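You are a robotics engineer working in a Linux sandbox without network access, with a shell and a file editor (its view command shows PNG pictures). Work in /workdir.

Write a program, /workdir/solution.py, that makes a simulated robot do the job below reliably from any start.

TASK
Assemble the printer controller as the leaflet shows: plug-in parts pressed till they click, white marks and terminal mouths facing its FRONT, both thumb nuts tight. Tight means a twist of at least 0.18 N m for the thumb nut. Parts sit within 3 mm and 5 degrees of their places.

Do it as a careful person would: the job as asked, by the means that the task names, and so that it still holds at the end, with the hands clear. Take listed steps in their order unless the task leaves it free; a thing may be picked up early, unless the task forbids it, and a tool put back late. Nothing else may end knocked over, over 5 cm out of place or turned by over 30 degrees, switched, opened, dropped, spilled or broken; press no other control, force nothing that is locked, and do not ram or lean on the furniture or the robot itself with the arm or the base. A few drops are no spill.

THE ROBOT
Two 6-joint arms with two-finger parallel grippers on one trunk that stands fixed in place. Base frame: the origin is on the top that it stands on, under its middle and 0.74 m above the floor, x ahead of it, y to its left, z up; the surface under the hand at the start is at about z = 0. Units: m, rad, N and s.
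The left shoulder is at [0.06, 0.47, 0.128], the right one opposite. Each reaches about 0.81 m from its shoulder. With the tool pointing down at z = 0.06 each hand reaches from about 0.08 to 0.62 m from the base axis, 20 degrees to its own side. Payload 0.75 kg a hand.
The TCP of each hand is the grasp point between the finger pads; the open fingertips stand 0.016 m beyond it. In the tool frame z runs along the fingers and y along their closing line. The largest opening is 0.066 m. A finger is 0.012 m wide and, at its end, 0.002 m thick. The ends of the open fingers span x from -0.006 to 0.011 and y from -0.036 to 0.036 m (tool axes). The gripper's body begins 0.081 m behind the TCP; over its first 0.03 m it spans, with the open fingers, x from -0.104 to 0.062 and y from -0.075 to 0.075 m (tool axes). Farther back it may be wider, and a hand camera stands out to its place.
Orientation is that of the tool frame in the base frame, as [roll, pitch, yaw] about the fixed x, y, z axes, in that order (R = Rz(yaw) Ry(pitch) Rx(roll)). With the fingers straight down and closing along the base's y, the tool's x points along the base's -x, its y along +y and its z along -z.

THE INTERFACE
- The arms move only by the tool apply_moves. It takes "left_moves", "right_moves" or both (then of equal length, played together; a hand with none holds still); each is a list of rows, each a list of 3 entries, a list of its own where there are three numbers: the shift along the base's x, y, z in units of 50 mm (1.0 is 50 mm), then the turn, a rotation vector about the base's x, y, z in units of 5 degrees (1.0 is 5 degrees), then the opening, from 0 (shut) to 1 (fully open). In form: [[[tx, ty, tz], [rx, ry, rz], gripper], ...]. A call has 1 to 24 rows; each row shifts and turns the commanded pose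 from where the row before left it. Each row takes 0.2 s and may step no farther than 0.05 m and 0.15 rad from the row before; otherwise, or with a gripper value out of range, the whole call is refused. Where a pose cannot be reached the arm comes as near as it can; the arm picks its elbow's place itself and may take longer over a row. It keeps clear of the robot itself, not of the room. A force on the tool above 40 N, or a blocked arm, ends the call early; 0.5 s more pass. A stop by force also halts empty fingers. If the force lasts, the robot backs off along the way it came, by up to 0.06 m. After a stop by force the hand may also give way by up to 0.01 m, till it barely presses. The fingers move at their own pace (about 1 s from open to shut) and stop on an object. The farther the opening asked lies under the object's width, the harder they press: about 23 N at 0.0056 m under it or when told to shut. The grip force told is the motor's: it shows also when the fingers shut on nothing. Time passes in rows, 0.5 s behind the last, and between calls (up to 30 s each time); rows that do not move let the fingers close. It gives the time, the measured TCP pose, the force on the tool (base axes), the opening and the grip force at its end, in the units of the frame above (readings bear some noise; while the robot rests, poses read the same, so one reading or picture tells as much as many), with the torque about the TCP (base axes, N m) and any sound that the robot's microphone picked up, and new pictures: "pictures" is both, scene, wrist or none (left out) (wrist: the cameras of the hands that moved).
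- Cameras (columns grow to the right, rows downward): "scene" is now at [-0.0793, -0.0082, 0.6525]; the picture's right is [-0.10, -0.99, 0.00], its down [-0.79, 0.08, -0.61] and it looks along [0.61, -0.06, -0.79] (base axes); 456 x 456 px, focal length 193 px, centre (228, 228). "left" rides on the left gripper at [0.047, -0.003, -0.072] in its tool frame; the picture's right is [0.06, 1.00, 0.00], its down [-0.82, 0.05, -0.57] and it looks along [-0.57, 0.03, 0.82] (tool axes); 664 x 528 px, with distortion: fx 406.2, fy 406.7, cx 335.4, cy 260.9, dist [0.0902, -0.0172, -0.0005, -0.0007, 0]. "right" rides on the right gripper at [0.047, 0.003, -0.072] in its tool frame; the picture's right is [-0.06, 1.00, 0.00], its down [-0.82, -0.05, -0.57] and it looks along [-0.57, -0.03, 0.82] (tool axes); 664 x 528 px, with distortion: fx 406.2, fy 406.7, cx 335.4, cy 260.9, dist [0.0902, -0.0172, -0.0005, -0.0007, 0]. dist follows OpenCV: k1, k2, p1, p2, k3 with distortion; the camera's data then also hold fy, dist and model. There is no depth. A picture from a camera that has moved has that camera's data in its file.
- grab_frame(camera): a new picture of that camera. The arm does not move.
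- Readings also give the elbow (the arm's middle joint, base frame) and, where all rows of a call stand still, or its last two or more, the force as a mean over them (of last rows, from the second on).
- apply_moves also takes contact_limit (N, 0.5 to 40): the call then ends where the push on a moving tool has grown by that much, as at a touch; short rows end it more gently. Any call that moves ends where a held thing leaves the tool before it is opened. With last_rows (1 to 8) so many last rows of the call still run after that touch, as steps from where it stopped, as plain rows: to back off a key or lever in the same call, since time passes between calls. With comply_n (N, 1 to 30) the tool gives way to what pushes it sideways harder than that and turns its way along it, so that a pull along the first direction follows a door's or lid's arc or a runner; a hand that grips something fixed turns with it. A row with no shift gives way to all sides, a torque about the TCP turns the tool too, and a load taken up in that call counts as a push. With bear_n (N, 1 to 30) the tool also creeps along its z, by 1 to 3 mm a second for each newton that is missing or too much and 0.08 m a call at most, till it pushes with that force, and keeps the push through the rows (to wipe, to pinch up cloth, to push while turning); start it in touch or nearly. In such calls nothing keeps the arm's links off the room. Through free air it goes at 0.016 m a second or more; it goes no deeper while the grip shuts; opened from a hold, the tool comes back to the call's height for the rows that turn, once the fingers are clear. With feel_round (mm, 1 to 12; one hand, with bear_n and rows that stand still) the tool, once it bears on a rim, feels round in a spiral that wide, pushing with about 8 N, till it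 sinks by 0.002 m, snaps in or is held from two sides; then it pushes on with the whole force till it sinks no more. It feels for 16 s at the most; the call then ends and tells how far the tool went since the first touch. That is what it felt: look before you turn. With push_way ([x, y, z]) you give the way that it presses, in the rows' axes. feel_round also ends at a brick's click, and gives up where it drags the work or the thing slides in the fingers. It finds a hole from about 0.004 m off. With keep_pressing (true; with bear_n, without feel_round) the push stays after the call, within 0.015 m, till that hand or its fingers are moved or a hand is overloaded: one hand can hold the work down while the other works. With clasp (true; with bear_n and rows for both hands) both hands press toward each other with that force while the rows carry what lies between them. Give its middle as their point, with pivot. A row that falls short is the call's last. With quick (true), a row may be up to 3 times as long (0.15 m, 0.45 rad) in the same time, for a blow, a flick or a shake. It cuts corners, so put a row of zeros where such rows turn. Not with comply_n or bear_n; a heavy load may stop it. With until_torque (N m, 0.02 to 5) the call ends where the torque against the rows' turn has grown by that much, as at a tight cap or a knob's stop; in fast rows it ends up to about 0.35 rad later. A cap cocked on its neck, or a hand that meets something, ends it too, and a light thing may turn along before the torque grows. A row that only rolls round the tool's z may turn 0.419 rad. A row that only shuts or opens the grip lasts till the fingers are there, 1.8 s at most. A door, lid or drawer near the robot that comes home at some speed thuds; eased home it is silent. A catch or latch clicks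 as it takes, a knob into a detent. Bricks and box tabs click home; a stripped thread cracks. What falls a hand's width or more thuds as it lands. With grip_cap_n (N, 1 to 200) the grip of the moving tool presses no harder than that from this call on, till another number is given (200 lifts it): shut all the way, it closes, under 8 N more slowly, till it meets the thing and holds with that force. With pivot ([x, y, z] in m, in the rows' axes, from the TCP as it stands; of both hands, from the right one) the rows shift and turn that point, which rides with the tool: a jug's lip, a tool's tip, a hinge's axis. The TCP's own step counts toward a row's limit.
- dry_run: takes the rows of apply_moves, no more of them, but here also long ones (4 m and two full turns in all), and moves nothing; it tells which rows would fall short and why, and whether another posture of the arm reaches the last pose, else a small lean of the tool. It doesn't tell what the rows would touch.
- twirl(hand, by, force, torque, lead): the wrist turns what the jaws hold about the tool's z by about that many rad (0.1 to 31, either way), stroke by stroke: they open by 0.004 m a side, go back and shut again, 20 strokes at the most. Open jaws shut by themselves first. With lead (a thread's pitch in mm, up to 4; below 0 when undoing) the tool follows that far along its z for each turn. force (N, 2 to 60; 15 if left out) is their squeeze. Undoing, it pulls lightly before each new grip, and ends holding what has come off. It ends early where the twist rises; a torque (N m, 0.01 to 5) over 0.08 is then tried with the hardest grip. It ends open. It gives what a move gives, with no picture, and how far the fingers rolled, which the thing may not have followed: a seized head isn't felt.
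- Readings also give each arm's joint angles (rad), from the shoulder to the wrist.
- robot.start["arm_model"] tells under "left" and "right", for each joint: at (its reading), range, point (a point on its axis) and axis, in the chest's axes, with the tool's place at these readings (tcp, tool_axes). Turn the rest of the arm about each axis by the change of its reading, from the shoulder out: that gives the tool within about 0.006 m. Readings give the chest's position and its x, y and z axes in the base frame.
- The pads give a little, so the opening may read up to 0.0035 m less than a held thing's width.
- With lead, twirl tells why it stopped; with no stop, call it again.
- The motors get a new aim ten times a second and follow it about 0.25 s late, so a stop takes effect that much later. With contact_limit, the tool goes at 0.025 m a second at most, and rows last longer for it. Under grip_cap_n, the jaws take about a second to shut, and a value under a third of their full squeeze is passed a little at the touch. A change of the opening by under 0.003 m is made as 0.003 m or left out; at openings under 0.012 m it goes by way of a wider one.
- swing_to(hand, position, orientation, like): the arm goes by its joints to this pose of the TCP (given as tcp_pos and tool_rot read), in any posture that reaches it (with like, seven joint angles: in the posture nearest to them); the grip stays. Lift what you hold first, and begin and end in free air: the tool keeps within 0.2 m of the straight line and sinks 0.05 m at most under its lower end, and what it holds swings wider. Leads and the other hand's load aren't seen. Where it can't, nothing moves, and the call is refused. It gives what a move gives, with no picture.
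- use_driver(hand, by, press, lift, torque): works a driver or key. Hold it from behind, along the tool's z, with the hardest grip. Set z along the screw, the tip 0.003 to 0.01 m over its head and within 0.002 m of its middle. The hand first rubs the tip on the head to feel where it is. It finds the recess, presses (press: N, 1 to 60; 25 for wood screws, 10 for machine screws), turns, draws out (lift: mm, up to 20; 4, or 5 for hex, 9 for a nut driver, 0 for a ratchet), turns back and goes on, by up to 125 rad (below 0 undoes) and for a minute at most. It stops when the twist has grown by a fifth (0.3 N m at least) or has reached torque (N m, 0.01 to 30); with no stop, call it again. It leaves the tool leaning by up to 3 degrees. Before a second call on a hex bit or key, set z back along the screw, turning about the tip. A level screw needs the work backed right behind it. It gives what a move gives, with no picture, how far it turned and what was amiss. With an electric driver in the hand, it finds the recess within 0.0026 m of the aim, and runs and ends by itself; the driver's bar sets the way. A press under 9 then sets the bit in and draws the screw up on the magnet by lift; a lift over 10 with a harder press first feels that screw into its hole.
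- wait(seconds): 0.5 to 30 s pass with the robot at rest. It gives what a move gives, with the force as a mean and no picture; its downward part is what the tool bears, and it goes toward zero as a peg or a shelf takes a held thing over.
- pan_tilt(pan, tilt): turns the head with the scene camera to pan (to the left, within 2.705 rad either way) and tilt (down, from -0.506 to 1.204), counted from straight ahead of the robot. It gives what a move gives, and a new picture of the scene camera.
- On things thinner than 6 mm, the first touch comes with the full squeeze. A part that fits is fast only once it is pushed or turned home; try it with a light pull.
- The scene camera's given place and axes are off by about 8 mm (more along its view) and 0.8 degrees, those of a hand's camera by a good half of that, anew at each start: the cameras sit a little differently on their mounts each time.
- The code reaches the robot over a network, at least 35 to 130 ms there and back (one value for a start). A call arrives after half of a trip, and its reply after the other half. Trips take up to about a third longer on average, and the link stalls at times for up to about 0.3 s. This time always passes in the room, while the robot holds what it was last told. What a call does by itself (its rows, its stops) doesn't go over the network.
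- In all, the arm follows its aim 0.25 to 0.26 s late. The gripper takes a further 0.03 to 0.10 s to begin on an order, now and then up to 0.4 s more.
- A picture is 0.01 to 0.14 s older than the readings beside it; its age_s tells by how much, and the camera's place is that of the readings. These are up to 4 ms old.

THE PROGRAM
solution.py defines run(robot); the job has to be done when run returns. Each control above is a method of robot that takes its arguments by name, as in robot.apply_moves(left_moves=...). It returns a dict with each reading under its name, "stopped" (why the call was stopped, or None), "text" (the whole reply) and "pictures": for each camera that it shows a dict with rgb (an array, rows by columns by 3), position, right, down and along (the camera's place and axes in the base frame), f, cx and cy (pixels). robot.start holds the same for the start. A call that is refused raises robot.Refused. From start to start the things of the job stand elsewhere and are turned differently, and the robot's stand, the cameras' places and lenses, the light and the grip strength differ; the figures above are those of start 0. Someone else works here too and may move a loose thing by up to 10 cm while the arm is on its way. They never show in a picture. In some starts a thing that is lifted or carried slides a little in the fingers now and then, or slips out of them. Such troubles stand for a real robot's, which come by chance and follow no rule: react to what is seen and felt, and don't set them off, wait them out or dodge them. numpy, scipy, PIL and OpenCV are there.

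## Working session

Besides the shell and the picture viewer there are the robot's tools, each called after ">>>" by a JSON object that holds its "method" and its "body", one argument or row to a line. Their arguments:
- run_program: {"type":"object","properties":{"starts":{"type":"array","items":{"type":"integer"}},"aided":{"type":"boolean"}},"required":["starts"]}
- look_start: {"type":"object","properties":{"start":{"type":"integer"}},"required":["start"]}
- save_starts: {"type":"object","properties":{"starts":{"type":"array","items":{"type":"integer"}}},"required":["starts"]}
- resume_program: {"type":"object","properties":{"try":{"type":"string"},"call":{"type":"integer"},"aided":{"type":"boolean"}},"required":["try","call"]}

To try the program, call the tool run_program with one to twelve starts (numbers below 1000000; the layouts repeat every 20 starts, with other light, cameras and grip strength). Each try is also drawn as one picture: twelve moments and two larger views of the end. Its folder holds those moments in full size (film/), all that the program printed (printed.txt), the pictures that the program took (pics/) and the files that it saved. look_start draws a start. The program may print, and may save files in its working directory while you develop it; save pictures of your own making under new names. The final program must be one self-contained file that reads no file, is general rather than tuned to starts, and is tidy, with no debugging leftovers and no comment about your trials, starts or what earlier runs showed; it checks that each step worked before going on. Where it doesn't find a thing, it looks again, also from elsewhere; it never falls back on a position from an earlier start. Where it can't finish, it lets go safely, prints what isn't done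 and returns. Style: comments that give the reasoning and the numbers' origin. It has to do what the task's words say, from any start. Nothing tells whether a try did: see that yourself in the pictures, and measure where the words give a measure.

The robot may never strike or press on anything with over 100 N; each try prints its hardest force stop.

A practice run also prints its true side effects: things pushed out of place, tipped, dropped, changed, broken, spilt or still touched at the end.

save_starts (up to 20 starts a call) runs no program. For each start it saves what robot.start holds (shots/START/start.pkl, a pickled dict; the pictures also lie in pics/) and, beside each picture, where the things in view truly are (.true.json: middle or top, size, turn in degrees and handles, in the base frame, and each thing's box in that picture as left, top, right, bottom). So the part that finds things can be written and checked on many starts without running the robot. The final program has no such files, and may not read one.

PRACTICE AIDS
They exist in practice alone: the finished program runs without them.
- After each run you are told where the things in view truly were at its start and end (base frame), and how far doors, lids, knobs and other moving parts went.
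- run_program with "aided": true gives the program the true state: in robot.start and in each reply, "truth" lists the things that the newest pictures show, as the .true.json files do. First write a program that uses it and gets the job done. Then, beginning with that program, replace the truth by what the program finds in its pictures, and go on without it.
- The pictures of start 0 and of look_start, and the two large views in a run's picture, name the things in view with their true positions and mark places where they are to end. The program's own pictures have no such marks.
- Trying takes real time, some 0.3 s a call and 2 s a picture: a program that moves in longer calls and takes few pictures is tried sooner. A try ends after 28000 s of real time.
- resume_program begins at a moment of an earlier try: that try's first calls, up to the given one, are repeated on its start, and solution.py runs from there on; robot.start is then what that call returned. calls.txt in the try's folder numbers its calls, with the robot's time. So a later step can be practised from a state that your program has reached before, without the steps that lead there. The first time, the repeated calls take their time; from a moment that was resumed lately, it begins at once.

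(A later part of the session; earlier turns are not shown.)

```bash
cd /workdir; cat src/i_parts.py; cat dev/sub.py dev/mk.py dev/ck.py dev/x4.py
```

```text
# ------------------------------------------------------------ small parts

def directions(count):
    """Directions spread evenly over the sphere."""
    z, a = 1 - (2 * np.arange(count) + 1) / count, np.arange(count) * np.pi * (3 - 5 ** .5)
    return np.c_[np.sqrt(1 - z * z) * np.cos(a), np.sqrt(1 - z * z) * np.sin(a), z]


class Kind:
    """A kind of small part. alike are the turns that leave it as it was."""
    SIDES, SPOTS = directions(160), 80

    def __init__(self, name, pieces, count, colours, grips, alike=(np.eye(4),), round_=False, solid=None):
        self.name, self.pieces, self.count, self.colours = name, pieces, count, colours
        self.grips, self.alike, self.round = np.array(grips) * MM, np.array(alike), round_
        self.solid = solid or Solid(pieces, .7)
        self.middle, self.hull = self.solid.middle, self.solid.corners
        self.skin = skin(pieces, 3 if self.solid.radius < .05 else 10)
        spins = pose(about(Z, np.arange(0, 360, 15 if round_ else 360) * DEG))
        self.turns = (self.alike[:, None] @ spins).reshape(-1, 4, 4)

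    def looks(self):
        """For each side it may be seen from: spots that show, their materials and the area (mm2) of each."""
        steps = np.arange(-self.solid.radius, self.solid.radius, MM)
        rays, out = np.c_[grid(steps, steps) / .25, np.ones(len(steps) ** 2)], []
        for side in self.SIDES:
            M = pose(turn_onto(side, -Z), .25 * Z) @ pose(p=-self.middle)
            depth, face = self.solid.cast(M, rays)
            hit = np.flatnonzero(face >= 0)
            few = hit[np.linspace(0, len(hit) - 1, self.SPOTS).astype(int)]
            out.append((app(inv(M), rays[few] * depth[few, None]) - self.middle,
                        self.solid.materials[face[few]], len(hit) / self.SPOTS))
        spots, materials, area = map(np.array, zip(*out))
        return np.float32(spots), materials, area

    def attitudes(self):
        """Orientations to start a search from, some 20 degrees apart; the likeliest come exactly."""
        ups = np.vstack([np.eye(3), -np.eye(3), directions(90)])
        if self.round:
            return turn_onto(Z, np.vstack([ups, about(Z, np.arange(18) * 20 * DEG) @ X]))
        return (about(Z, np.arange(18) * 20 * DEG)[:, None] @ turn_onto(ups, Z)).reshape(-1, 3, 3)

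    def on_floor(self, R):
        """Poses in these orientations that touch z = 0, the part's middle over the origin."""
        p = -R @ self.middle
        p[..., 2] = -(R[..., 2, :] @ self.hull.T).min(-1)
        return pose(R, p)

    def rests(self):
        """The ways to stand on a flat floor, each with the tilt (rad) that the part falls back from."""
        rests = []
        for down in np.vstack([-np.eye(3), np.eye(3), ConvexHull(self.hull).equations[:, :3]]):
            rest = self.on_floor(turn_onto(down, -Z))
            corners, middle = app(rest, self.hull) / MM, app(rest, self.middle) / MM
            foot = cv2.convexHull(np.float32(corners[corners[:, 2] < .2, :2]))
            tipping = np.arctan2(cv2.pointPolygonTest(foot, (0, 0), True), middle[2])
            known = any(angle(rest[2, :3], (other @ self.turns)[:, 2, :3]).min() < 10 * DEG for other, _ in rests)
            if tipping > 9 * DEG and not known and (self.round or abs(down[:2]).min() < .01):
                rests.append((rest, tipping))
        return rests

    def releases(self, rest, tipping):
        """Poses to let the part go in so that it comes to this rest, each with its tilt."""
        tilts = [(axis, sign * tilt * DEG) for axis in (X, Y) for sign in (-1, 1) for tilt in (14, 28) if (tilt + 10) * DEG < tipping]
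        return [(self.on_floor(about(axis, tilt) @ rest[:3, :3]), abs(tilt)) for axis, tilt in [(X, 0)] + tilts]

    def apart(self, A, B):
        """The angle between two poses, as far as it makes a difference."""
        same = B @ self.alike
        if self.round:
            return angle(A[:3, 2], same[:, :3, 2]).min()
        return norm(rotvec(same[:, :3, :3] @ A[:3, :3].T)).min()


DRIVER = Kind("motor driver", DRIVER_SHAPE, 5, (BLUE, PURPLE), [(0, 1.4, 15), (0, 0, 7)])
MODULE = Kind("network module", MODULE_SHAPE, 1, (BLUE,), [(0, 1.8, 13), (0, 0, 7)])
BLUE_FUSE = Kind("blue fuse", fuse_shape(BLUE), 1, (BLUE,), [(0, 0, 13)], (np.eye(4), HALF_TURN))
RED_FUSE = Kind("red fuse", fuse_shape(RED), 1, (RED,), [(0, 0, 13)], (np.eye(4), HALF_TURN))
TERMINAL = Kind("terminal block", TERMINAL_SHAPE, 4, (GREEN,), [(0, 0, 15), (0, 0, 9), (0, 0, 4)])
PILLAR = Kind("pillar", PILLAR_SHAPE, 2, (WHITE,), [(0, 0, 26), (0, 0, 17)], (np.eye(4), pose(about(X, np.pi), .034 * Z)), True)
NUT = Kind("thumb nut", NUT_SHAPE, 2, (DARK,), [(0, 0, 10)], round_=True)
MAIN_BOARD = Kind("main board", BOARD, 1, (), [(0, -3.1, 14)], solid=LANDMARKS["board"])
FAN_BRIDGE = Kind("fan bridge", BRIDGE, 1, (), [(0, 0, 10)], (np.eye(4), HALF_TURN), solid=LANDMARKS["bridge"])
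FUSES = [BLUE_FUSE, RED_FUSE]
PLUGS = [DRIVER, MODULE, TERMINAL] + FUSES
KINDS = [DRIVER, MODULE] + FUSES + [TERMINAL, PILLAR, NUT]
HIGHEST_FLOOR = .066    # that a part can fall on: the mounted bridge


class Part:
    """A loose part as it was last seen. lead tells how far behind the best pose turned otherwise was."""

    def __init__(self, kind, T, merit=0., agreed=0., resting=False):
        self.kind, self.T, self.merit, self.agreed, self.resting, self.lead = kind, T, merit, agreed, resting, 1.

    @property
    def middle(self):
        return app(self.T, self.kind.middle)

    @property
    def worth(self):
        """Its merit as a share of what a flawless match would have."""
        _, materials, area = self.kind.looks
        return self.merit / np.mean(Evidence.FOR[materials].sum(1) * area)

    @property
    def convincing(self):
        """Weak colours will do where the edges fit very well: the module shows only a thin blue rim."""
        return self.worth > .2 and self.agreed > .48 or self.worth > .07 and self.agreed > .65

    @property
    def tilt(self):
        return angle((self.T @ self.kind.alike)[:, :3, 2], Z).min()


class Evidence:
    """For each pixel of a picture (at half size), what it says for or against each material being there."""
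    # Grey and dark are also the colours of the kit board and its shadows, so they prove less.
    FOR = np.float32([0, 1, 1, 1, 1, .5, .6, .8, .15, 0])
    AGAINST = np.float32([0, .7, .7, .7, .7, .3, .7, .5, .7, 0])

    def __init__(self, shot, things):
        self.shot, self.eye = shot, shot.T[:3, 3]
        small = cv2.resize(shot.rgb, None, fx=.5, fy=.5, interpolation=cv2.INTER_AREA)
        fits = likeness(small / shot.white)
        fits[..., WHITE] = self.paleness(small)
        self.greenness = np.float16(small @ [-.5, 1, -.5])
        self.gain = np.float16(fits * self.FOR - (1 - fits) * self.AGAINST) * shot.free[::2, ::2, None]
        unexplained = self.gain.copy()
        for pieces, T in things:
            if pieces is BOARD or pieces is BRIDGE:     # their plates hide what was listed before them
                plate = cv2.erode(shot.cover(pieces[:1], inv(shot.T) @ T, 0), np.ones((9, 9)))[::2, ::2] > 0
                self.gain[plate] = unexplained[plate]
            self.explain(pieces, T)

    def paleness(self, small):
        """White plastic in the shade is no brighter than the kit board, but a trace less blue."""
        light, tint = tint_of(cv2.medianBlur(small, 3) / self.shot.white)
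        warmth = np.float32(tint @ [16, -22])       # 0 for the kit board, 1 for white, 5 for the table
        bare = (norm(tint) < .03) & (light > .5)

        def behind(values, usual):
            levels = np.uint8(np.clip(np.where(bare, values - usual, 0) * 100 + 128, 0, 255))[::2, ::2].copy()
            return cv2.resize((cv2.medianBlur(levels, 25) - 128.) / 100, values.shape[::-1]) + usual

        usual_warmth, usual_light = (np.median(warmth[bare]), np.median(light[bare])) if bare.mean() > .1 else (0, 1)
        sign = ramp(warmth - behind(warmth, usual_warmth), .2, .55) + ramp(light / behind(light, usual_light), 1.1, 1.3)
        return np.minimum(sign, 1) * ramp(light, .4, .6) * ramp(norm(tint - [.022, -.03]), .06, .035)

    def explain(self, pieces, T):
        """Pixels that a known thing accounts for speak for nothing else of its colours."""
        M = inv(self.shot.T) @ T
        if pieces is BOARD:
            # A terminal block that has fallen on the board is of a far stronger green.
            plate, pieces = self.shot.cover(pieces[:1], M)[::2, ::2] > 0, pieces[1:]
            if plate.any():
                keep = ramp(self.greenness[plate] / max(np.median(self.greenness[plate]), 10), 1.4, 1.8)
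                self.gain[plate, GREEN] = np.minimum(self.gain[plate, GREEN], keep)
                self.gain[plate, DARK] = np.minimum(self.gain[plate, DARK], .6 - self.greenness[plate] / 20)
        colours = {piece[2] for piece in pieces}
        groups = [(pieces[pieces is BRIDGE:], range(HIDDEN) if pieces is LEAFLET else (DARK, WHITE, GREY, BRASS))] + [
            ([piece for piece in pieces if piece[2] in alike], alike)
            for alike in ((BLUE, PURPLE), (GREEN,), (RED,)) if colours.intersection(alike)]
        for group, materials in groups:
            covered = self.shot.cover(group, M, 8 if pieces is LEAFLET else 3)[::2, ::2] > 0
            for material in materials:
                self.gain[covered, material] = np.minimum(self.gain[covered, material], 0)

    def merit(self, kind, R, middles):
        """The evidence (mm2) for a part in each of these orientations and places."""
        if len(R) > 2000:
            return np.concatenate([self.merit(kind, R[k:k + 1000], middles[k:k + 1000]) for k in range(0, len(R), 1000)])
        spots, materials, area = kind.looks
        side = (np.einsum("ni,nij->nj", self.eye - middles, R) @ kind.SIDES.T).argmax(1)
        back = inv(self.shot.T)
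        P = spots[side] @ np.float32(back[:3, :3] @ R).swapaxes(1, 2) + np.float32(app(back, middles))[:, None]
        u, v = (np.clip(P[..., k] / P[..., 2] * np.float32(self.shot.f[k] / 2) + np.float32(self.shot.c[k] / 2 + .25),
                        0, self.gain.shape[1 - k] - 1).astype(np.int32) for k in (0, 1))
        return self.gain[v, u, materials[side]].sum(1, dtype=np.float32) * area[side]

    def sees(self, point, radius=.012):
        """The share of a ball round this point that shows."""
        P = app(inv(self.shot.T), point) + radius * np.array([[0, 0, 0], X, -X, Y, -Y])
        return self.shot.shows(P).mean()


def best_evidence(evidence, point):
    """The nearest pictures that show this point, if possible from different sides."""
    shown = [(e.sees(point) ** 2 / norm(e.eye - point), e) for e in evidence]
    shown, chosen = [[worth, e] for worth, e in shown if worth > 1.2], []
    while shown and len(chosen) < (6 if len(evidence) <= 6 else 4):
        shown.sort(key=lambda entry: entry[0])
        chosen.append(shown.pop()[1])
        for entry in shown:
            entry[0] *= .6 + .4 * ramp(angle(entry[1].eye - point, chosen[-1].eye - point), 0, .4)
    return chosen


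def sites(evidence, points, materials, radius=.007):
    """How strongly the pictures agree on a patch of these materials round each point.

    A part's patch ends close by, so what its wider surroundings have of them counts against it.
    """
    total, seen, least = np.zeros(len(points)), np.zeros(len(points)), np.ones(len(points))
    for e in evidence:
        P = app(inv(e.shot.T), points)
        shown = np.flatnonzero(e.shot.shows(P) & (P[:, 2] < .4))
        if len(shown):
            size = int(radius * e.shot.f[0] / np.median(P[shown, 2])) | 1
            patch = np.float32(np.maximum(e.gain[..., materials].max(-1), 0)) / e.FOR[materials[0]]
            u, v = (e.shot.project(P[shown]) / 2).astype(int).T
            near, wide = (cv2.blur(patch, (k * size, k * size))[v, u] for k in (1, 5))
            strength = np.maximum(near - 2 * np.maximum(wide - .2, 0), 0)
            total[shown] += strength
            seen[shown] += 1
            least[shown] = np.minimum(least[shown], strength)
    return (total + least * (seen > 0)) / (seen + 2)


def mouths_ahead(T, shots):
    """Whether a terminal block's mouths are on the side where T has them: 1 if surely, -1 if surely not.

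    Even at a slant of 10 degrees they are 30 % darker than the wall round them; a plain back is even within 6 %.
    """
    total = 0
    for shot in shots:
        eye = unit(app(inv(T), shot.T[:3, 3]) - TERMINAL.middle)
        front = -np.sign(eye[1])
        holes, wall = (app(inv(shot.T) @ T, grid(x, [-front * 6.35], z) * MM)
                       for x, z in (((-5, -3.4, 3.4, 5), (12.6, 13.6, 14.6)), ((-5, 0, 5), (8.6, 18.8))))
        if shot.shows(np.vstack([holes, wall])).all():
            holes, wall = shot.colours(shot.project(holes)), shot.colours(shot.project(wall))
            darker = 1 - np.median(holes[:, 1]) / max(np.median(wall[:, 1]), .01)
            total += front * (2 * ramp(darker, .04, .3) - 1) * ramp(abs(eye[1]), .12, .22) * likeness(wall)[:, GREEN].mean()
    return np.clip(total, -1, 1)


def search(kind, evidence, point, floor):
    """The pose of a part of this kind near the point that the pictures support best.

    Many poses are scored by their colours, the best are improved by random steps,
    and the edges are fitted last. This is done once with the part resting on one
    of its faces, as most do, and once with it tilted at will.
    """
    rng = np.random.default_rng(0)

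    def lowest(R):
        return (R[:, 2] @ (kind.hull - kind.middle).T).min(1)

    def merit(R, middles):
        # A part neither sinks into the floor nor hovers above what stands round it.
        above = (middles[:, 2] + lowest(R) - floor[0]) / MM
        wrong = np.maximum(-1 - above, 0) + np.maximum(above - (floor[1] - floor[0]) / MM - 1, 0)
        return np.mean([e.merit(kind, R, middles) for e in evidence], 0) - 15 * wrong

    def climb(R, middles, axes):
        middles[:, 2] = np.clip(middles[:, 2], floor[0] - lowest(R), floor[1] - lowest(R))
        scores = merit(R, middles)
        for k, keep in enumerate((90, 60, 40, 24, 16, 12)):
            best = np.argsort(-scores)[:keep]
            size = np.r_[0, np.ones(600 // keep)][:, None] * .75 ** k
            steps = rng.normal(size=(2, keep, len(size), 3)) * size
            R = (rot(steps[0] * axes * 9 * DEG) @ R[best, None]).reshape(-1, 3, 3)
            middles = (middles[best, None] + steps[1] * 2.5 * MM).reshape(-1, 3)
            scores = merit(R, middles)
            best = scores.reshape(keep, -1).argmax(1) + np.arange(keep) * len(size)
            R, middles, scores = R[best], middles[best], scores[best]
        poses = []
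        for k in np.argsort(-scores)[:np.sum(scores >= scores.max() - .4 * abs(scores.max()))]:
            T = pose(R[k], middles[k] - R[k] @ kind.middle)
            if all(kind.apart(T, other) > 15 * DEG for other in poses):
                poses.append(T)
        return poses[:3]

    def fitted(T, resting):
        tilt = .01 if resting else .2
        fit = Fit(kind.solid, [e.shot for e in evidence], T, (5, 4, 3, 2), (.002, .002, .002, tilt, tilt, .2))
        colours = merit(fit.T[None, :3, :3], app(fit.T, kind.middle)[None])[0]
        # With two more ways to adapt, a tilted pose has to be clearly the better one.
        return Part(kind, fit.T, max(colours, 0) * (.4 + fit.agreed) * (1 if resting else .92), fit.agreed, resting)

    R = np.array([about(Z, yaw * DEG) @ rest[:3, :3] for rest, _ in kind.rests for yaw in range(0, 360, 15)])
    around = point * [1, 1, 0] + grid(*[np.arange(-.014, .015, .0035)] * 2, [0])
    level = climb(np.repeat(R, len(around), 0), np.tile(around, (len(R), 1)), Z)
    starts = np.repeat([point, app(level[0], kind.middle)], 1 + 1000 // len(kind.attitudes), 0)
    middles = np.repeat(starts, len(kind.attitudes), 0)
    tilted = climb(np.tile(kind.attitudes, (len(starts), 1, 1)), middles + rng.normal(0, .002, middles.shape), 1)
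    found = [fitted(T, True) for T in level] + [fitted(T, False) for T in tilted]
    best = max(found, key=lambda part: part.merit)
    # Little tells a part's front from its back, and a round part's ends from each other.
    twin = about(X if kind.round else Z, np.pi)
    found.append(fitted(best.T @ pose(twin, kind.middle - twin @ kind.middle), best.resting))
    for part in found if kind is TERMINAL else ():
        part.merit *= 1 + .25 * min(mouths_ahead(part.T, [e.shot for e in evidence]), 0)
    best = max(found, key=lambda part: part.merit)
    rivals = [part.merit for part in found if kind.apart(part.T, best.T) > 40 * DEG]
    best.lead = 1 - max(rivals, default=0) / max(best.merit, 1)
    return best


def floor_under(room, point):
    """The lowest and the highest that a part near this point can rest on."""
    near = room.height(point + grid(*[np.arange(-.018, .019, .002)] * 2, [0]))
    return near.min(), min(near.max(), near.min() + .035)


def find_parts(evidence, room, points):
    """The parts near these points, and hints: the colour, place and best fit of what looks like one but is not sure.

    room holds what they may rest on. The colours are gone through from the plainest
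    to the faintest. Each part found explains its pixels, lest they be taken for another.
    """
    found, hints = [], []
    points = points[room.height(points) < HIGHEST_FLOOR]
    ground = np.min([room.height(points + step) for step in grid([-.004, 0, .004], [-.004, 0, .004], [0])], 0)
    points = np.vstack([points + (ground + z)[:, None] * Z for z in (.005, .012, .019)])
    for colour in (GREEN, RED, BLUE, DARK, WHITE):
        kinds = [kind for kind in KINDS if kind.colours[0] == colour]
        materials = sorted({m for kind in kinds for m in kind.colours})
        strength, failed = sites(evidence, points, materials), 0
        while strength.max(initial=0) > .1 and failed < 7:
            point = points[strength.argmax()]
            near = norm((points - point)[:, :2]) < .012
            point = np.average(points[near], 0, strength[near] ** 4)
            strength[near], chosen = 0, best_evidence(evidence, point)
            options = [search(kind, chosen, point, floor_under(room, point)) for kind in kinds if chosen]
            part = max(options, key=lambda part: part.merit, default=None)
            if not part or not part.convincing or any(norm(part.middle - other.middle) < .009 for other in found):
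                failed += 1
                hints.append((colour, point, part.agreed if part else 0))
                trace("rejected", point=point, part=part and (part.kind.name, part.worth, part.agreed))  #dev
                continue
            found.append(part)
            for e in evidence:
                e.explain(part.kind.pieces, part.T)
            near = (norm(points - part.middle) < .05) & (strength > 0)
            strength[near] = sites(evidence, points[near], materials)
    return found, hints
def sub(f,a,b,c=1):
    f=f if '/' in f else '/workdir/src/'+[x for x in sorted(__import__('os').listdir('/workdir/src')) if x.startswith(f)][0]
    s=open(f).read(); assert s.count(a)>=1,(f,a); open(f,'w').write(s.replace(a,b) if c==0 else s.replace(a,b,c))
"mk.py [exp.py]: solution.py = src + recording (+ experiment);  mk.py final: without the dev lines"
import glob,sys
s=''.join(open(f).read() for f in sorted(glob.glob('/workdir/src/*.py')))
if sys.argv[1:]==['final']: s=''.join(l for l in s.splitlines(True) if not l.rstrip().endswith('#dev'))
else:
    s="import os,sys; os.environ['OMP_NUM_THREADS']=os.environ['OPENBLAS_NUM_THREADS']='1'; sys.path.insert(0,'/workdir/dev')\nimport rec as _rec\ntrace=_rec.trace\n"+s
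    for f in sys.argv[1:]: s+='\n\n'+open('/workdir/dev/'+f).read()
    s+='\n\n_run=run\ndef run(robot): cv2.setNumThreads(1); _run(_rec.Rec(robot))\n'
open('/workdir/solution.py','w').write(s); compile(s,'s','exec'); print(len(s.splitlines()),'lines')
import pickle,glob,traceback
ALL=KINDS+[MAIN_BOARD,FAN_BRIDGE]
def checkpoint(b):
    r=b.robot.wait(seconds=.5)
    for a in b.arms.values(): a.note(r)
    d=dict(arms={h:(a.given_mount,a.errors,a.white,a.slack,a.opening,a.aimed) for h,a in b.arms.items()},racks=b.racks,places=b.places,leaflet=b.leaflet,glances=b.glances,hints=b.hints,
      parts=[(ALL.index(p.kind),p.T,p.merit,p.agreed,p.lead) for p in b.parts],mounted=[(ALL.index(k),T) for k,T in b.mounted],done=[SEATS.index(s) for s in b.done],key=np.r_[r['left_tcp_pos'],r['right_tcp_pos'],r['clock']*1e-4])
    os.makedirs('/workdir/dev/ckpt',exist_ok=True); pickle.dump(d,open('/workdir/dev/ckpt/%d_%d.pkl'%(os.getpid(),r['clock']*10),'wb')); trace('ckpt',done=len(b.done),clock=r['clock'],**{k:d[k] for k in('arms','places','leaflet','parts','mounted')})
def restore(robot):
    r=robot.start
    if r['clock']<1: return None
    key=np.r_[r['left_tcp_pos'],r['right_tcp_pos'],r['clock']*1e-4]; d=min((pickle.load(open(f,'rb')) for f in glob.glob('/workdir/dev/ckpt/*.pkl')),key=lambda d:norm(d['key']-key)); print('restored',norm(d['key']-key))
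    r['pictures']={h:dict(right=X,down=Y,along=Z,position=0*X) for h in SHOULDER}; b=Job(robot)
    for h,(m,e,w,s,o,*R) in d['arms'].items(): a=b.arms[h]; a.aimed=R[0] if R else None; a.given_mount,a.white,a.slack,a.opening=m,w,s,o; a.set_errors(e)
    b.racks=d.get('racks',dict(d['places'])); b.places,b.leaflet,b.glances,b.hints=d['places'],d['leaflet'],d['glances'],[h for h in d.get('hints',[]) if len(h)==3]; b.parts=[Part(ALL[p[0]],*p[1:4]) for p in d['parts']]; b.mounted=[(ALL[k],T) for k,T in d['mounted']]; b.done=[SEATS[k] for k in d['done']]
    trace('ckpt',done=len(b.done),clock=r['clock'],**{k:d[k] for k in('arms','places','leaflet','parts','mounted')}); return b
class Cap(BaseException): pass
def layout(robot):
    d=[norm(np.array(pickle.load(open('/workdir/dev/tcps.pkl','rb'))[k])-robot.start['left_tcp_pos']) for k in range(20)]; return int(np.argmin(d))
def practise(robot,which,stop=True,cap=4500,each=1e9):
    b=restore(robot); robot.cap=(robot.start['clock']+cap,Cap)
    try:
        if b is None: b=Job(robot); b.prepare(); checkpoint(b)
        for k in which:
            seat=SEATS[k]
            if seat in b.done: continue
            trace('seat',k=k,name=seat.kind.name)
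            def choose(kind,t0=robot.clock):
                if robot.clock>t0+each: raise Hopeless('too long')
                return Job.choose(b,kind)
            def check(seat,t0=robot.clock):
                if robot.clock>t0+each+100: raise Hopeless('too long')
                return Job.check(b,seat)
            b.choose,b.check=choose,check
            try: b.fill(seat)
            except Hopeless as e:
                print(k,e); trace('trouble',text='HOPELESS %s'%e)
                if stop or k==0: return
                b.recover()
            checkpoint(b)
        b.finish()
    except Cap: print('capped'); trace('trouble',text='CAPPED')
    except Exception as e:
        print(traceback.format_exc()[-900:]); trace('trouble',text=traceback.format_exc()[-900:])
def run(robot):
    practise(robot,range(18),False,4600,800)
```

```bash
cd /workdir; cat src/d_view.py; cat src/g_room.py
```

```text
# --------------------------------------------------------------- pictures

def ramp(value, lo, hi):
    return np.clip((value - lo) / (hi - lo), 0, 1)


def tint_of(colours):
    """Brightness, and the tint as red against green and blue against yellow."""
    r, g, b = np.moveaxis(colours, -1, 0)
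    light = (r + g + b) / 3
    return light, np.stack([r - g, b - (r + g) / 2], -1) / (3 * light[..., None] + .12)


def likeness(colours):
    """How well each colour fits each material, from 0 to 1, along a new last axis.

    Colours are in units of the kit board's own colour, which takes out the
    camera's cast and gain. Shading then changes only the brightness, and glare
    or blur only the saturation, so the coloured materials go by their hue.
    """
    light, shade = tint_of(colours)
    u, v = np.moveaxis(shade, -1, 0)
    strength, hue = np.hypot(u, v), np.arctan2(v, u) / DEG

    def tint(middle, half, least):
        off = abs((hue - middle + 180) % 360 - 180)
        return ramp(strength, .5 * least, 1.4 * least) * ramp(off, half + 7, half - 7)

    plain = ramp(strength, .2, .1)
    nothing = np.zeros_like(light)
    return np.stack([nothing, tint(108, 24, .14), tint(54, 28, .11), tint(205, 38, .1), tint(-33, 18, .26),
                     tint(-64, 14, .22), plain * ramp(light, .75, .35),
                     ramp(strength, .12, .06) * ramp(light, .9, 1.3), ramp(strength, .1, .04), nothing], -1)


class View:
    """An undistorted picture with the camera's pose and the pixels that nothing hides."""
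    lens_maps = {}

    def __init__(self, picture, T, white=(160, 160, 160)):
        self.T, self.white = T, np.float32(white)
        self.f = np.array([picture["f"], picture.get("fy", picture["f"])])
        self.c = np.array([picture["cx"], picture["cy"]])
        rgb = np.ascontiguousarray(picture["rgb"][..., :3])
        self.size = np.array(rgb.shape[1::-1])
        lens = (*self.f, *self.c, *picture.get("dist", (0, 0, 0, 0)))
        if lens not in self.lens_maps:
            K = np.array([[lens[0], 0, lens[2]], [0, lens[1], lens[3]], [0, 0, 1]])
            self.lens_maps[lens] = cv2.initUndistortRectifyMap(
                K, np.array(lens[4:], float), None, K, rgb.shape[1::-1], cv2.CV_32FC2)[0]
        source = self.lens_maps[lens]
        self.rgb = cv2.GaussianBlur(cv2.remap(rgb, source, None, cv2.INTER_CUBIC), (0, 0), .6)
        self.free = self.lit = ((source > 4) & (source < self.size - 5)).all(2).astype(np.uint8)

    def project(self, P):
        return P[..., :2] / np.maximum(P[..., 2:], 1e-4) * self.f + self.c

    def pixels(self, world_points):
        return self.project(app(inv(self.T), world_points))

    def rays(self, px):
        return np.concatenate([(px - self.c) / self.f, np.ones(px.shape[:-1] + (1,))], -1)

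    def at(self, image, px):
        u, v = np.moveaxis(np.clip(px + .5, 0, self.size - 1).astype(int), -1, 0)
        return image[v, u]

    def is_free(self, px):
        return self.at(self.free, px) > 0

    def shows(self, P):
        return (P[..., 2] > .015) & self.is_free(self.project(P))

    def colours(self, px):
        count = px[..., 0].size
        grid = np.resize(np.float32(px).reshape(-1, 2), (count // 1024 + 1, 1024, 2))
        found = cv2.remap(self.rgb, grid, None, cv2.INTER_LINEAR).reshape(-1, 3)[:count]
        return found.reshape(px.shape[:-1] + (3,)) / self.white

    def cover(self, pieces, M, margin=3):
        """Mask of the pixels that these pieces cover, with a margin in pixels."""
        mask = np.zeros_like(self.free)
        for lo, hi, _, _ in pieces:
            P = app(M, np.vstack([lo, hi]) * MM)
            ahead = P[:, 2] > .01
            if ahead.any():
                a, b = P[ahead][:, None], P[~ahead][None]
                cuts = a + (b - a) * ((a[..., 2:] - .01) / (a[..., 2:] - b[..., 2:]))
                px = self.project(np.vstack([P[ahead], cuts.reshape(-1, 3)]))
                cv2.fillConvexPoly(mask, cv2.convexHull(np.int32(np.round(px))), 1)
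        return cv2.dilate(mask, cv2.getStructuringElement(cv2.MORPH_ELLIPSE, (2 * margin + 1,) * 2))

    def hide(self, pieces, M, margin=3):
        self.free = self.free & (1 - self.cover(pieces, M, margin))

    def creases(self):
        """Every edge in the picture, strong or faint, as a complex number of size up to 1.

        Its angle is twice that of the edge's normal, so it does not matter which side is the brighter.
        """
        tones = np.sqrt(self.rgb / self.white + .02)
        slope = (cv2.Sobel(tones, -1, 1, 0) + 1j * cv2.Sobel(tones, -1, 0, 1)) / 8
        twice = np.sum(slope ** 2, -1)
        size = np.sqrt(abs(twice)) + 1e-6
        return twice / cv2.dilate(size, np.ones((5, 5))) ** 2 * ramp(size, .004, .016) * self.free


def seek_edges(view, px, normal, material, reach):
    """How far along its normal each expected edge lies in the picture, and how sure that is.

    Of the steps in colour within reach, the one is taken whose two sides look
    most like the materials that belong there. Otherwise the close edges of a
    socket's wall or of a fin would all settle on the same strong step.
    """
    steps = np.arange(-reach - 2, reach + 3)
    line = px[:, None] + steps[None, :, None] * normal[:, None]
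    colours, rows = view.colours(line), np.arange(len(px))
    fits = likeness(colours)
    first, second = fits[rows, :, material[0]], fits[rows, :, material[1]]
    lead = first - second
    gate = .15 + (lead[:, :-4] + lead[:, 1:-3] - lead[:, 3:-1] - lead[:, 4:]) / 2
    crease = (material[0] == material[1]) & (material[0] != ANY) & (material[0] < DARK)
    gate[crease] = .4 * np.minimum(first[crease, :-4], first[crease, 4:])
    slope = norm(colours[:, 2:] - colours[:, :-2]) / 2
    left, middle, right = slope[:, :-2], slope[:, 1:-1], slope[:, 2:]
    merit = (middle >= left) * (middle > right) * view.is_free(line[:, 2:-2]) * np.sqrt(middle) * gate
    best = (merit * np.exp(-(steps[2:-2] / reach) ** 2)).argmax(1)
    left, middle, right, merit = (a[rows, best] for a in (left, middle, right, merit))
    fine = np.clip(.5 * (left - right) / np.minimum(left - 2 * middle + right, -1e-6), -.5, .5)
    return best - reach + fine, ramp(middle, .015, .06) * ramp(merit, 0, .1)


def nudge(T, step, pivot):
    """T shifted by step[:3] and turned by step[3:] about the pivot."""
    R = rot(step[3:])
    return pose(R, pivot - R @ pivot + step[:3]) @ T


def gap_between(T, T0, pivot):
    """The step that nudges T0 into T."""
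    D = T @ inv(T0)
    return np.concatenate([(D[..., :3, :3] @ pivot[..., None])[..., 0] + D[..., :3, 3] - pivot,
                           rotvec(D[..., :3, :3])], -1)


class Fit:
    """The pose at which a solid's edges lie on those of one or more pictures.

    leeway tells how far (m, rad) it may well be from the first guess, or from the
    expected pose; it holds the pose in the ways that the pictures leave open. T is the result, agreed
    the share of edge points found within a pixel and count their number, and
    firmness the information on a nudge about pivot.
    """

    def __init__(self, solid, views, T, reaches=(6, 4, 3, 2), leeway=(.01, .3), pivot=None, expected=None):
        self.T, self.agreed, self.count = T, 0., 0
        self.pivot = app(T, solid.middle) if pivot is None else pivot
        self.firmness = np.zeros((6, 6))
        hold = np.repeat(leeway, 6 // len(leeway)) ** -2.
        for reach in reaches:
            found = [self.match(solid, view, reach) for view in views]
            found = [f for f in found if f is not None]
            if not found:
                return
            for scale in (.5, .33, .25):
                misses, J, sure = (np.concatenate(a) for a in zip(*(self.misses(*f[:-1]) for f in found)))
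                # Neighbouring points share their errors: each counts like a miss of 2 pixels.
                weight = sure / (1 + (misses / max(.7, scale * reach)) ** 2) ** 2 / 4
                self.firmness = J.T @ (J * weight[:, None])
                pull = J.T @ (weight * misses) - hold * gap_between(self.T, T if expected is None else expected, self.pivot)
                self.T = nudge(self.T, np.linalg.solve(self.firmness + np.diag(hold), pull), self.pivot)
            # A crease within one material may well be too faint to see; it counts only where it shows.
            due = (sure > .2) | np.concatenate([f[-1] for f in found])
            self.count = due.sum()
            self.agreed = np.sum((abs(misses) < 1) & (sure > .2)) / max(self.count, 1)

    @property
    def merit(self):
        return self.count * (2 * self.agreed - 1)

    def match(self, solid, view, reach):
        M = inv(view.T) @ self.T
        i, normal, material = solid.edges(view, M)
        if len(i) < 8:
            return None
        px = view.project(app(M, solid.points[i]))
        off, sure = seek_edges(view, px, normal, material, reach)
        return view, solid.points[i], normal, px + off[:, None] * normal, sure, material[0] != material[1]

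    def misses(self, view, points, normal, target, sure):
        world = app(self.T, points)
        P = app(inv(view.T), world)
        slope = normal * view.f / P[:, 2:]
        slope = np.c_[slope, -np.sum(slope * P[:, :2], 1) / P[:, 2]] @ view.T[:3, :3].T
        return (np.sum((target - view.project(P)) * normal, 1),
                np.c_[slope, np.cross(world - self.pivot, slope)], sure)


def grid(*axes):
    return np.stack(np.meshgrid(*axes, indexing="ij"), -1).reshape(-1, len(axes))


def best_changes(view, things, changes, count=1):
    """Of many changes to the camera frame, those under which the things' colours fall into place.

    things are pairs of a solid and its pose. The test is a coarse one, made a
    few pixels to either side of each edge, to bring Fit within its reach.
    """
    points, normals, materials = [], [], []
    for solid, T in things:
        M = inv(view.T) @ T
        i, normal, material = solid.edges(view, M)
        keep = material[0] != material[1]
        points.append(app(M, solid.points[i[keep]]))
        normals.append(normal[keep])
        materials.append(material.T[keep])
    points, normals, materials = np.vstack(points), np.vstack(normals), np.vstack(materials)
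    if len(points) < 20:
        return []
    few = np.linspace(0, len(points) - 1, min(len(points), 250)).astype(int)
    points, normals, (a, b) = points[few], normals[few], materials[few].T
    fits = likeness(cv2.GaussianBlur(view.rgb, (0, 0), 1.5)[::2, ::2] / view.white) * view.free[::2, ::2, None]
    scores = []
    for some in np.array_split(changes, len(changes) // 1000 + 1):
        px, score = view.project(app(some, points)), 0
        for side in (-1, 1):
            u, v = np.moveaxis(np.clip(px + 3 * side * normals, 0, view.size - 1).astype(int) // 2, -1, 0)
            score = score + side * (fits[v, u, b] - fits[v, u, a]).mean(1)
        scores.append(score)
    scores, best = np.concatenate(scores), []
    probe = view.project(app(changes, points[::50]))
    for _ in range(count):
        k = scores.argmax()
        best.append(changes[k])
        scores[norm(probe - probe[k]).max(1) < 15] = -9
    return best


# -------------------------------------------------------------- obstacles

def skin(pieces, step):
    """Points (m) about step mm apart along the pieces' edges and over their faces."""
    points = []
    for lo, hi, _, _ in pieces:
        for share in np.linspace(0, 1, int(norm(hi - lo).max() / step) + 2):
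            ring = lo + share * (hi - lo)
            rings = [ring]
            if share in (0, 1):
                middle = ring.mean(0)
                rings = [middle + s * (ring - middle)
                         for s in np.linspace(1, 0, int(np.ptp(ring, axis=0)[:2].min() / 2 / step) + 1, endpoint=False)]
            for ring in rings:
                for a, b in zip(ring, np.roll(ring, -1, 0)):
                    points.append(np.linspace(a, b, int(norm(b - a) / step) + 1, endpoint=False))
    return np.vstack(points) * MM


FINGER_SKIN = np.vstack([
    skin([loft(finger_section(0, 0), finger_section(16, 0), DARK)], 3),
    skin([loft(finger_section(-30, 0), finger_section(-3, 0), DARK)], 6),
    skin([loft(outline(-30, 28, 5, 30, -62), outline(-19, 27, 4, 28, -33), DARK)], 9)])
# The slide, the camera, the block opposite it and the wrist.
PALM_SKIN = skin([block(-3.5, 0, 63, 150, -95, -62, DARK), block(45, 0, 34, 30, -92, -68, DARK),
                  block(-76, 0, 82, 52, -135, -88, DARK), rod(0, 0, 84, -235, -95, DARK, sides=8)], 18)


def hand_skin(width):
    finger = FINGER_SKIN + [0, width / 2, 0]
    return np.vstack([finger, finger * [1, -1, 1], PALM_SKIN])


# The head's pole, the arms' feet and first links with the room that the robot insists on round them, and their mounts.
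ROBOT = [rod(0, 0, 140, 0, 700, DARK)] + [piece for y in (-470, 470) for piece in (
    rod(60, y, 203, 0, 190, DARK), block(-70, y, 200, 140, 0, 100, DARK))]


class Room:
    """A map of how high things stand, in cells of 1 mm, to keep the hands clear of them."""
    CORNER, SHAPE = np.array([-.2, -.7]), (1050, 1400)
    MARGINS = (1, 2, 4, 8, 16, 32)      # mm

    def __init__(self, things, base=None):
        self.heights = np.zeros(self.SHAPE, np.float32) if base is None else base.heights.copy()
        self.grown = {}
        for pieces, T in things:
            for lo, hi, _, _ in pieces:
                lo, hi = app(T, lo * MM), app(T, hi * MM)
                # A long slanting piece is drawn in slices, lest all of it count as high as its top.
                slices = np.linspace(0, 1, int(norm((hi - lo).mean(0)[:2]) / .004) + 2)
                for a, b in zip(slices, slices[1:]):
                    self.draw(np.vstack([lo + a * (hi - lo), lo + b * (hi - lo)]))

    def draw(self, corners):
        cells = (corners[:, :2] - self.CORNER) / MM
        first = np.maximum(cells.min(0).astype(int), 0)
        last = np.maximum(cells.max(0).astype(int) + 2, 0)
        patch = self.heights[first[0]:last[0], first[1]:last[1]]
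        if patch.size:
            mask = np.zeros(patch.shape, np.uint8)
            cv2.fillConvexPoly(mask, cv2.convexHull(np.int32(np.round(cells - first)[:, ::-1])), 1)
            np.maximum(patch, mask * np.float32(corners[:, 2].max()), out=patch)

    def height(self, points, margin=0):
        """The highest top within margin mm of each point."""
        if margin not in self.grown:
            shape = cv2.MORPH_ELLIPSE if margin < 10 else cv2.MORPH_RECT
            self.grown[margin] = cv2.dilate(self.heights, cv2.getStructuringElement(shape, (2 * margin + 1,) * 2))
        cells = np.clip((points[..., :2] - self.CORNER) / MM + .5, 0, np.array(self.SHAPE) - 1).astype(int)
        return self.grown[margin][cells[..., 0], cells[..., 1]]

    def clear(self, points, margin, above=None):
        """Whether all points of each set keep margin mm beside things and above mm over them."""
        return (points[..., 2] - self.height(points, margin)).min(-1) >= (margin if above is None else above) * MM

    def in_sight(self, eyes, points):
        """Whether nothing stands between each eye and each point, the last 15 mm left out."""
        steps = np.array([.015, .022, .03, .04, .05, .065, .08, .1])[:, None]
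        lines = (points[:, None] + unit(some[:, None] - points)[:, :, None] * steps
                 for some in np.array_split(eyes, len(eyes) * len(points) // 20000 + 1))
        return np.vstack([(line[..., 2] > self.height(line)).all(-1) for line in lines])
```

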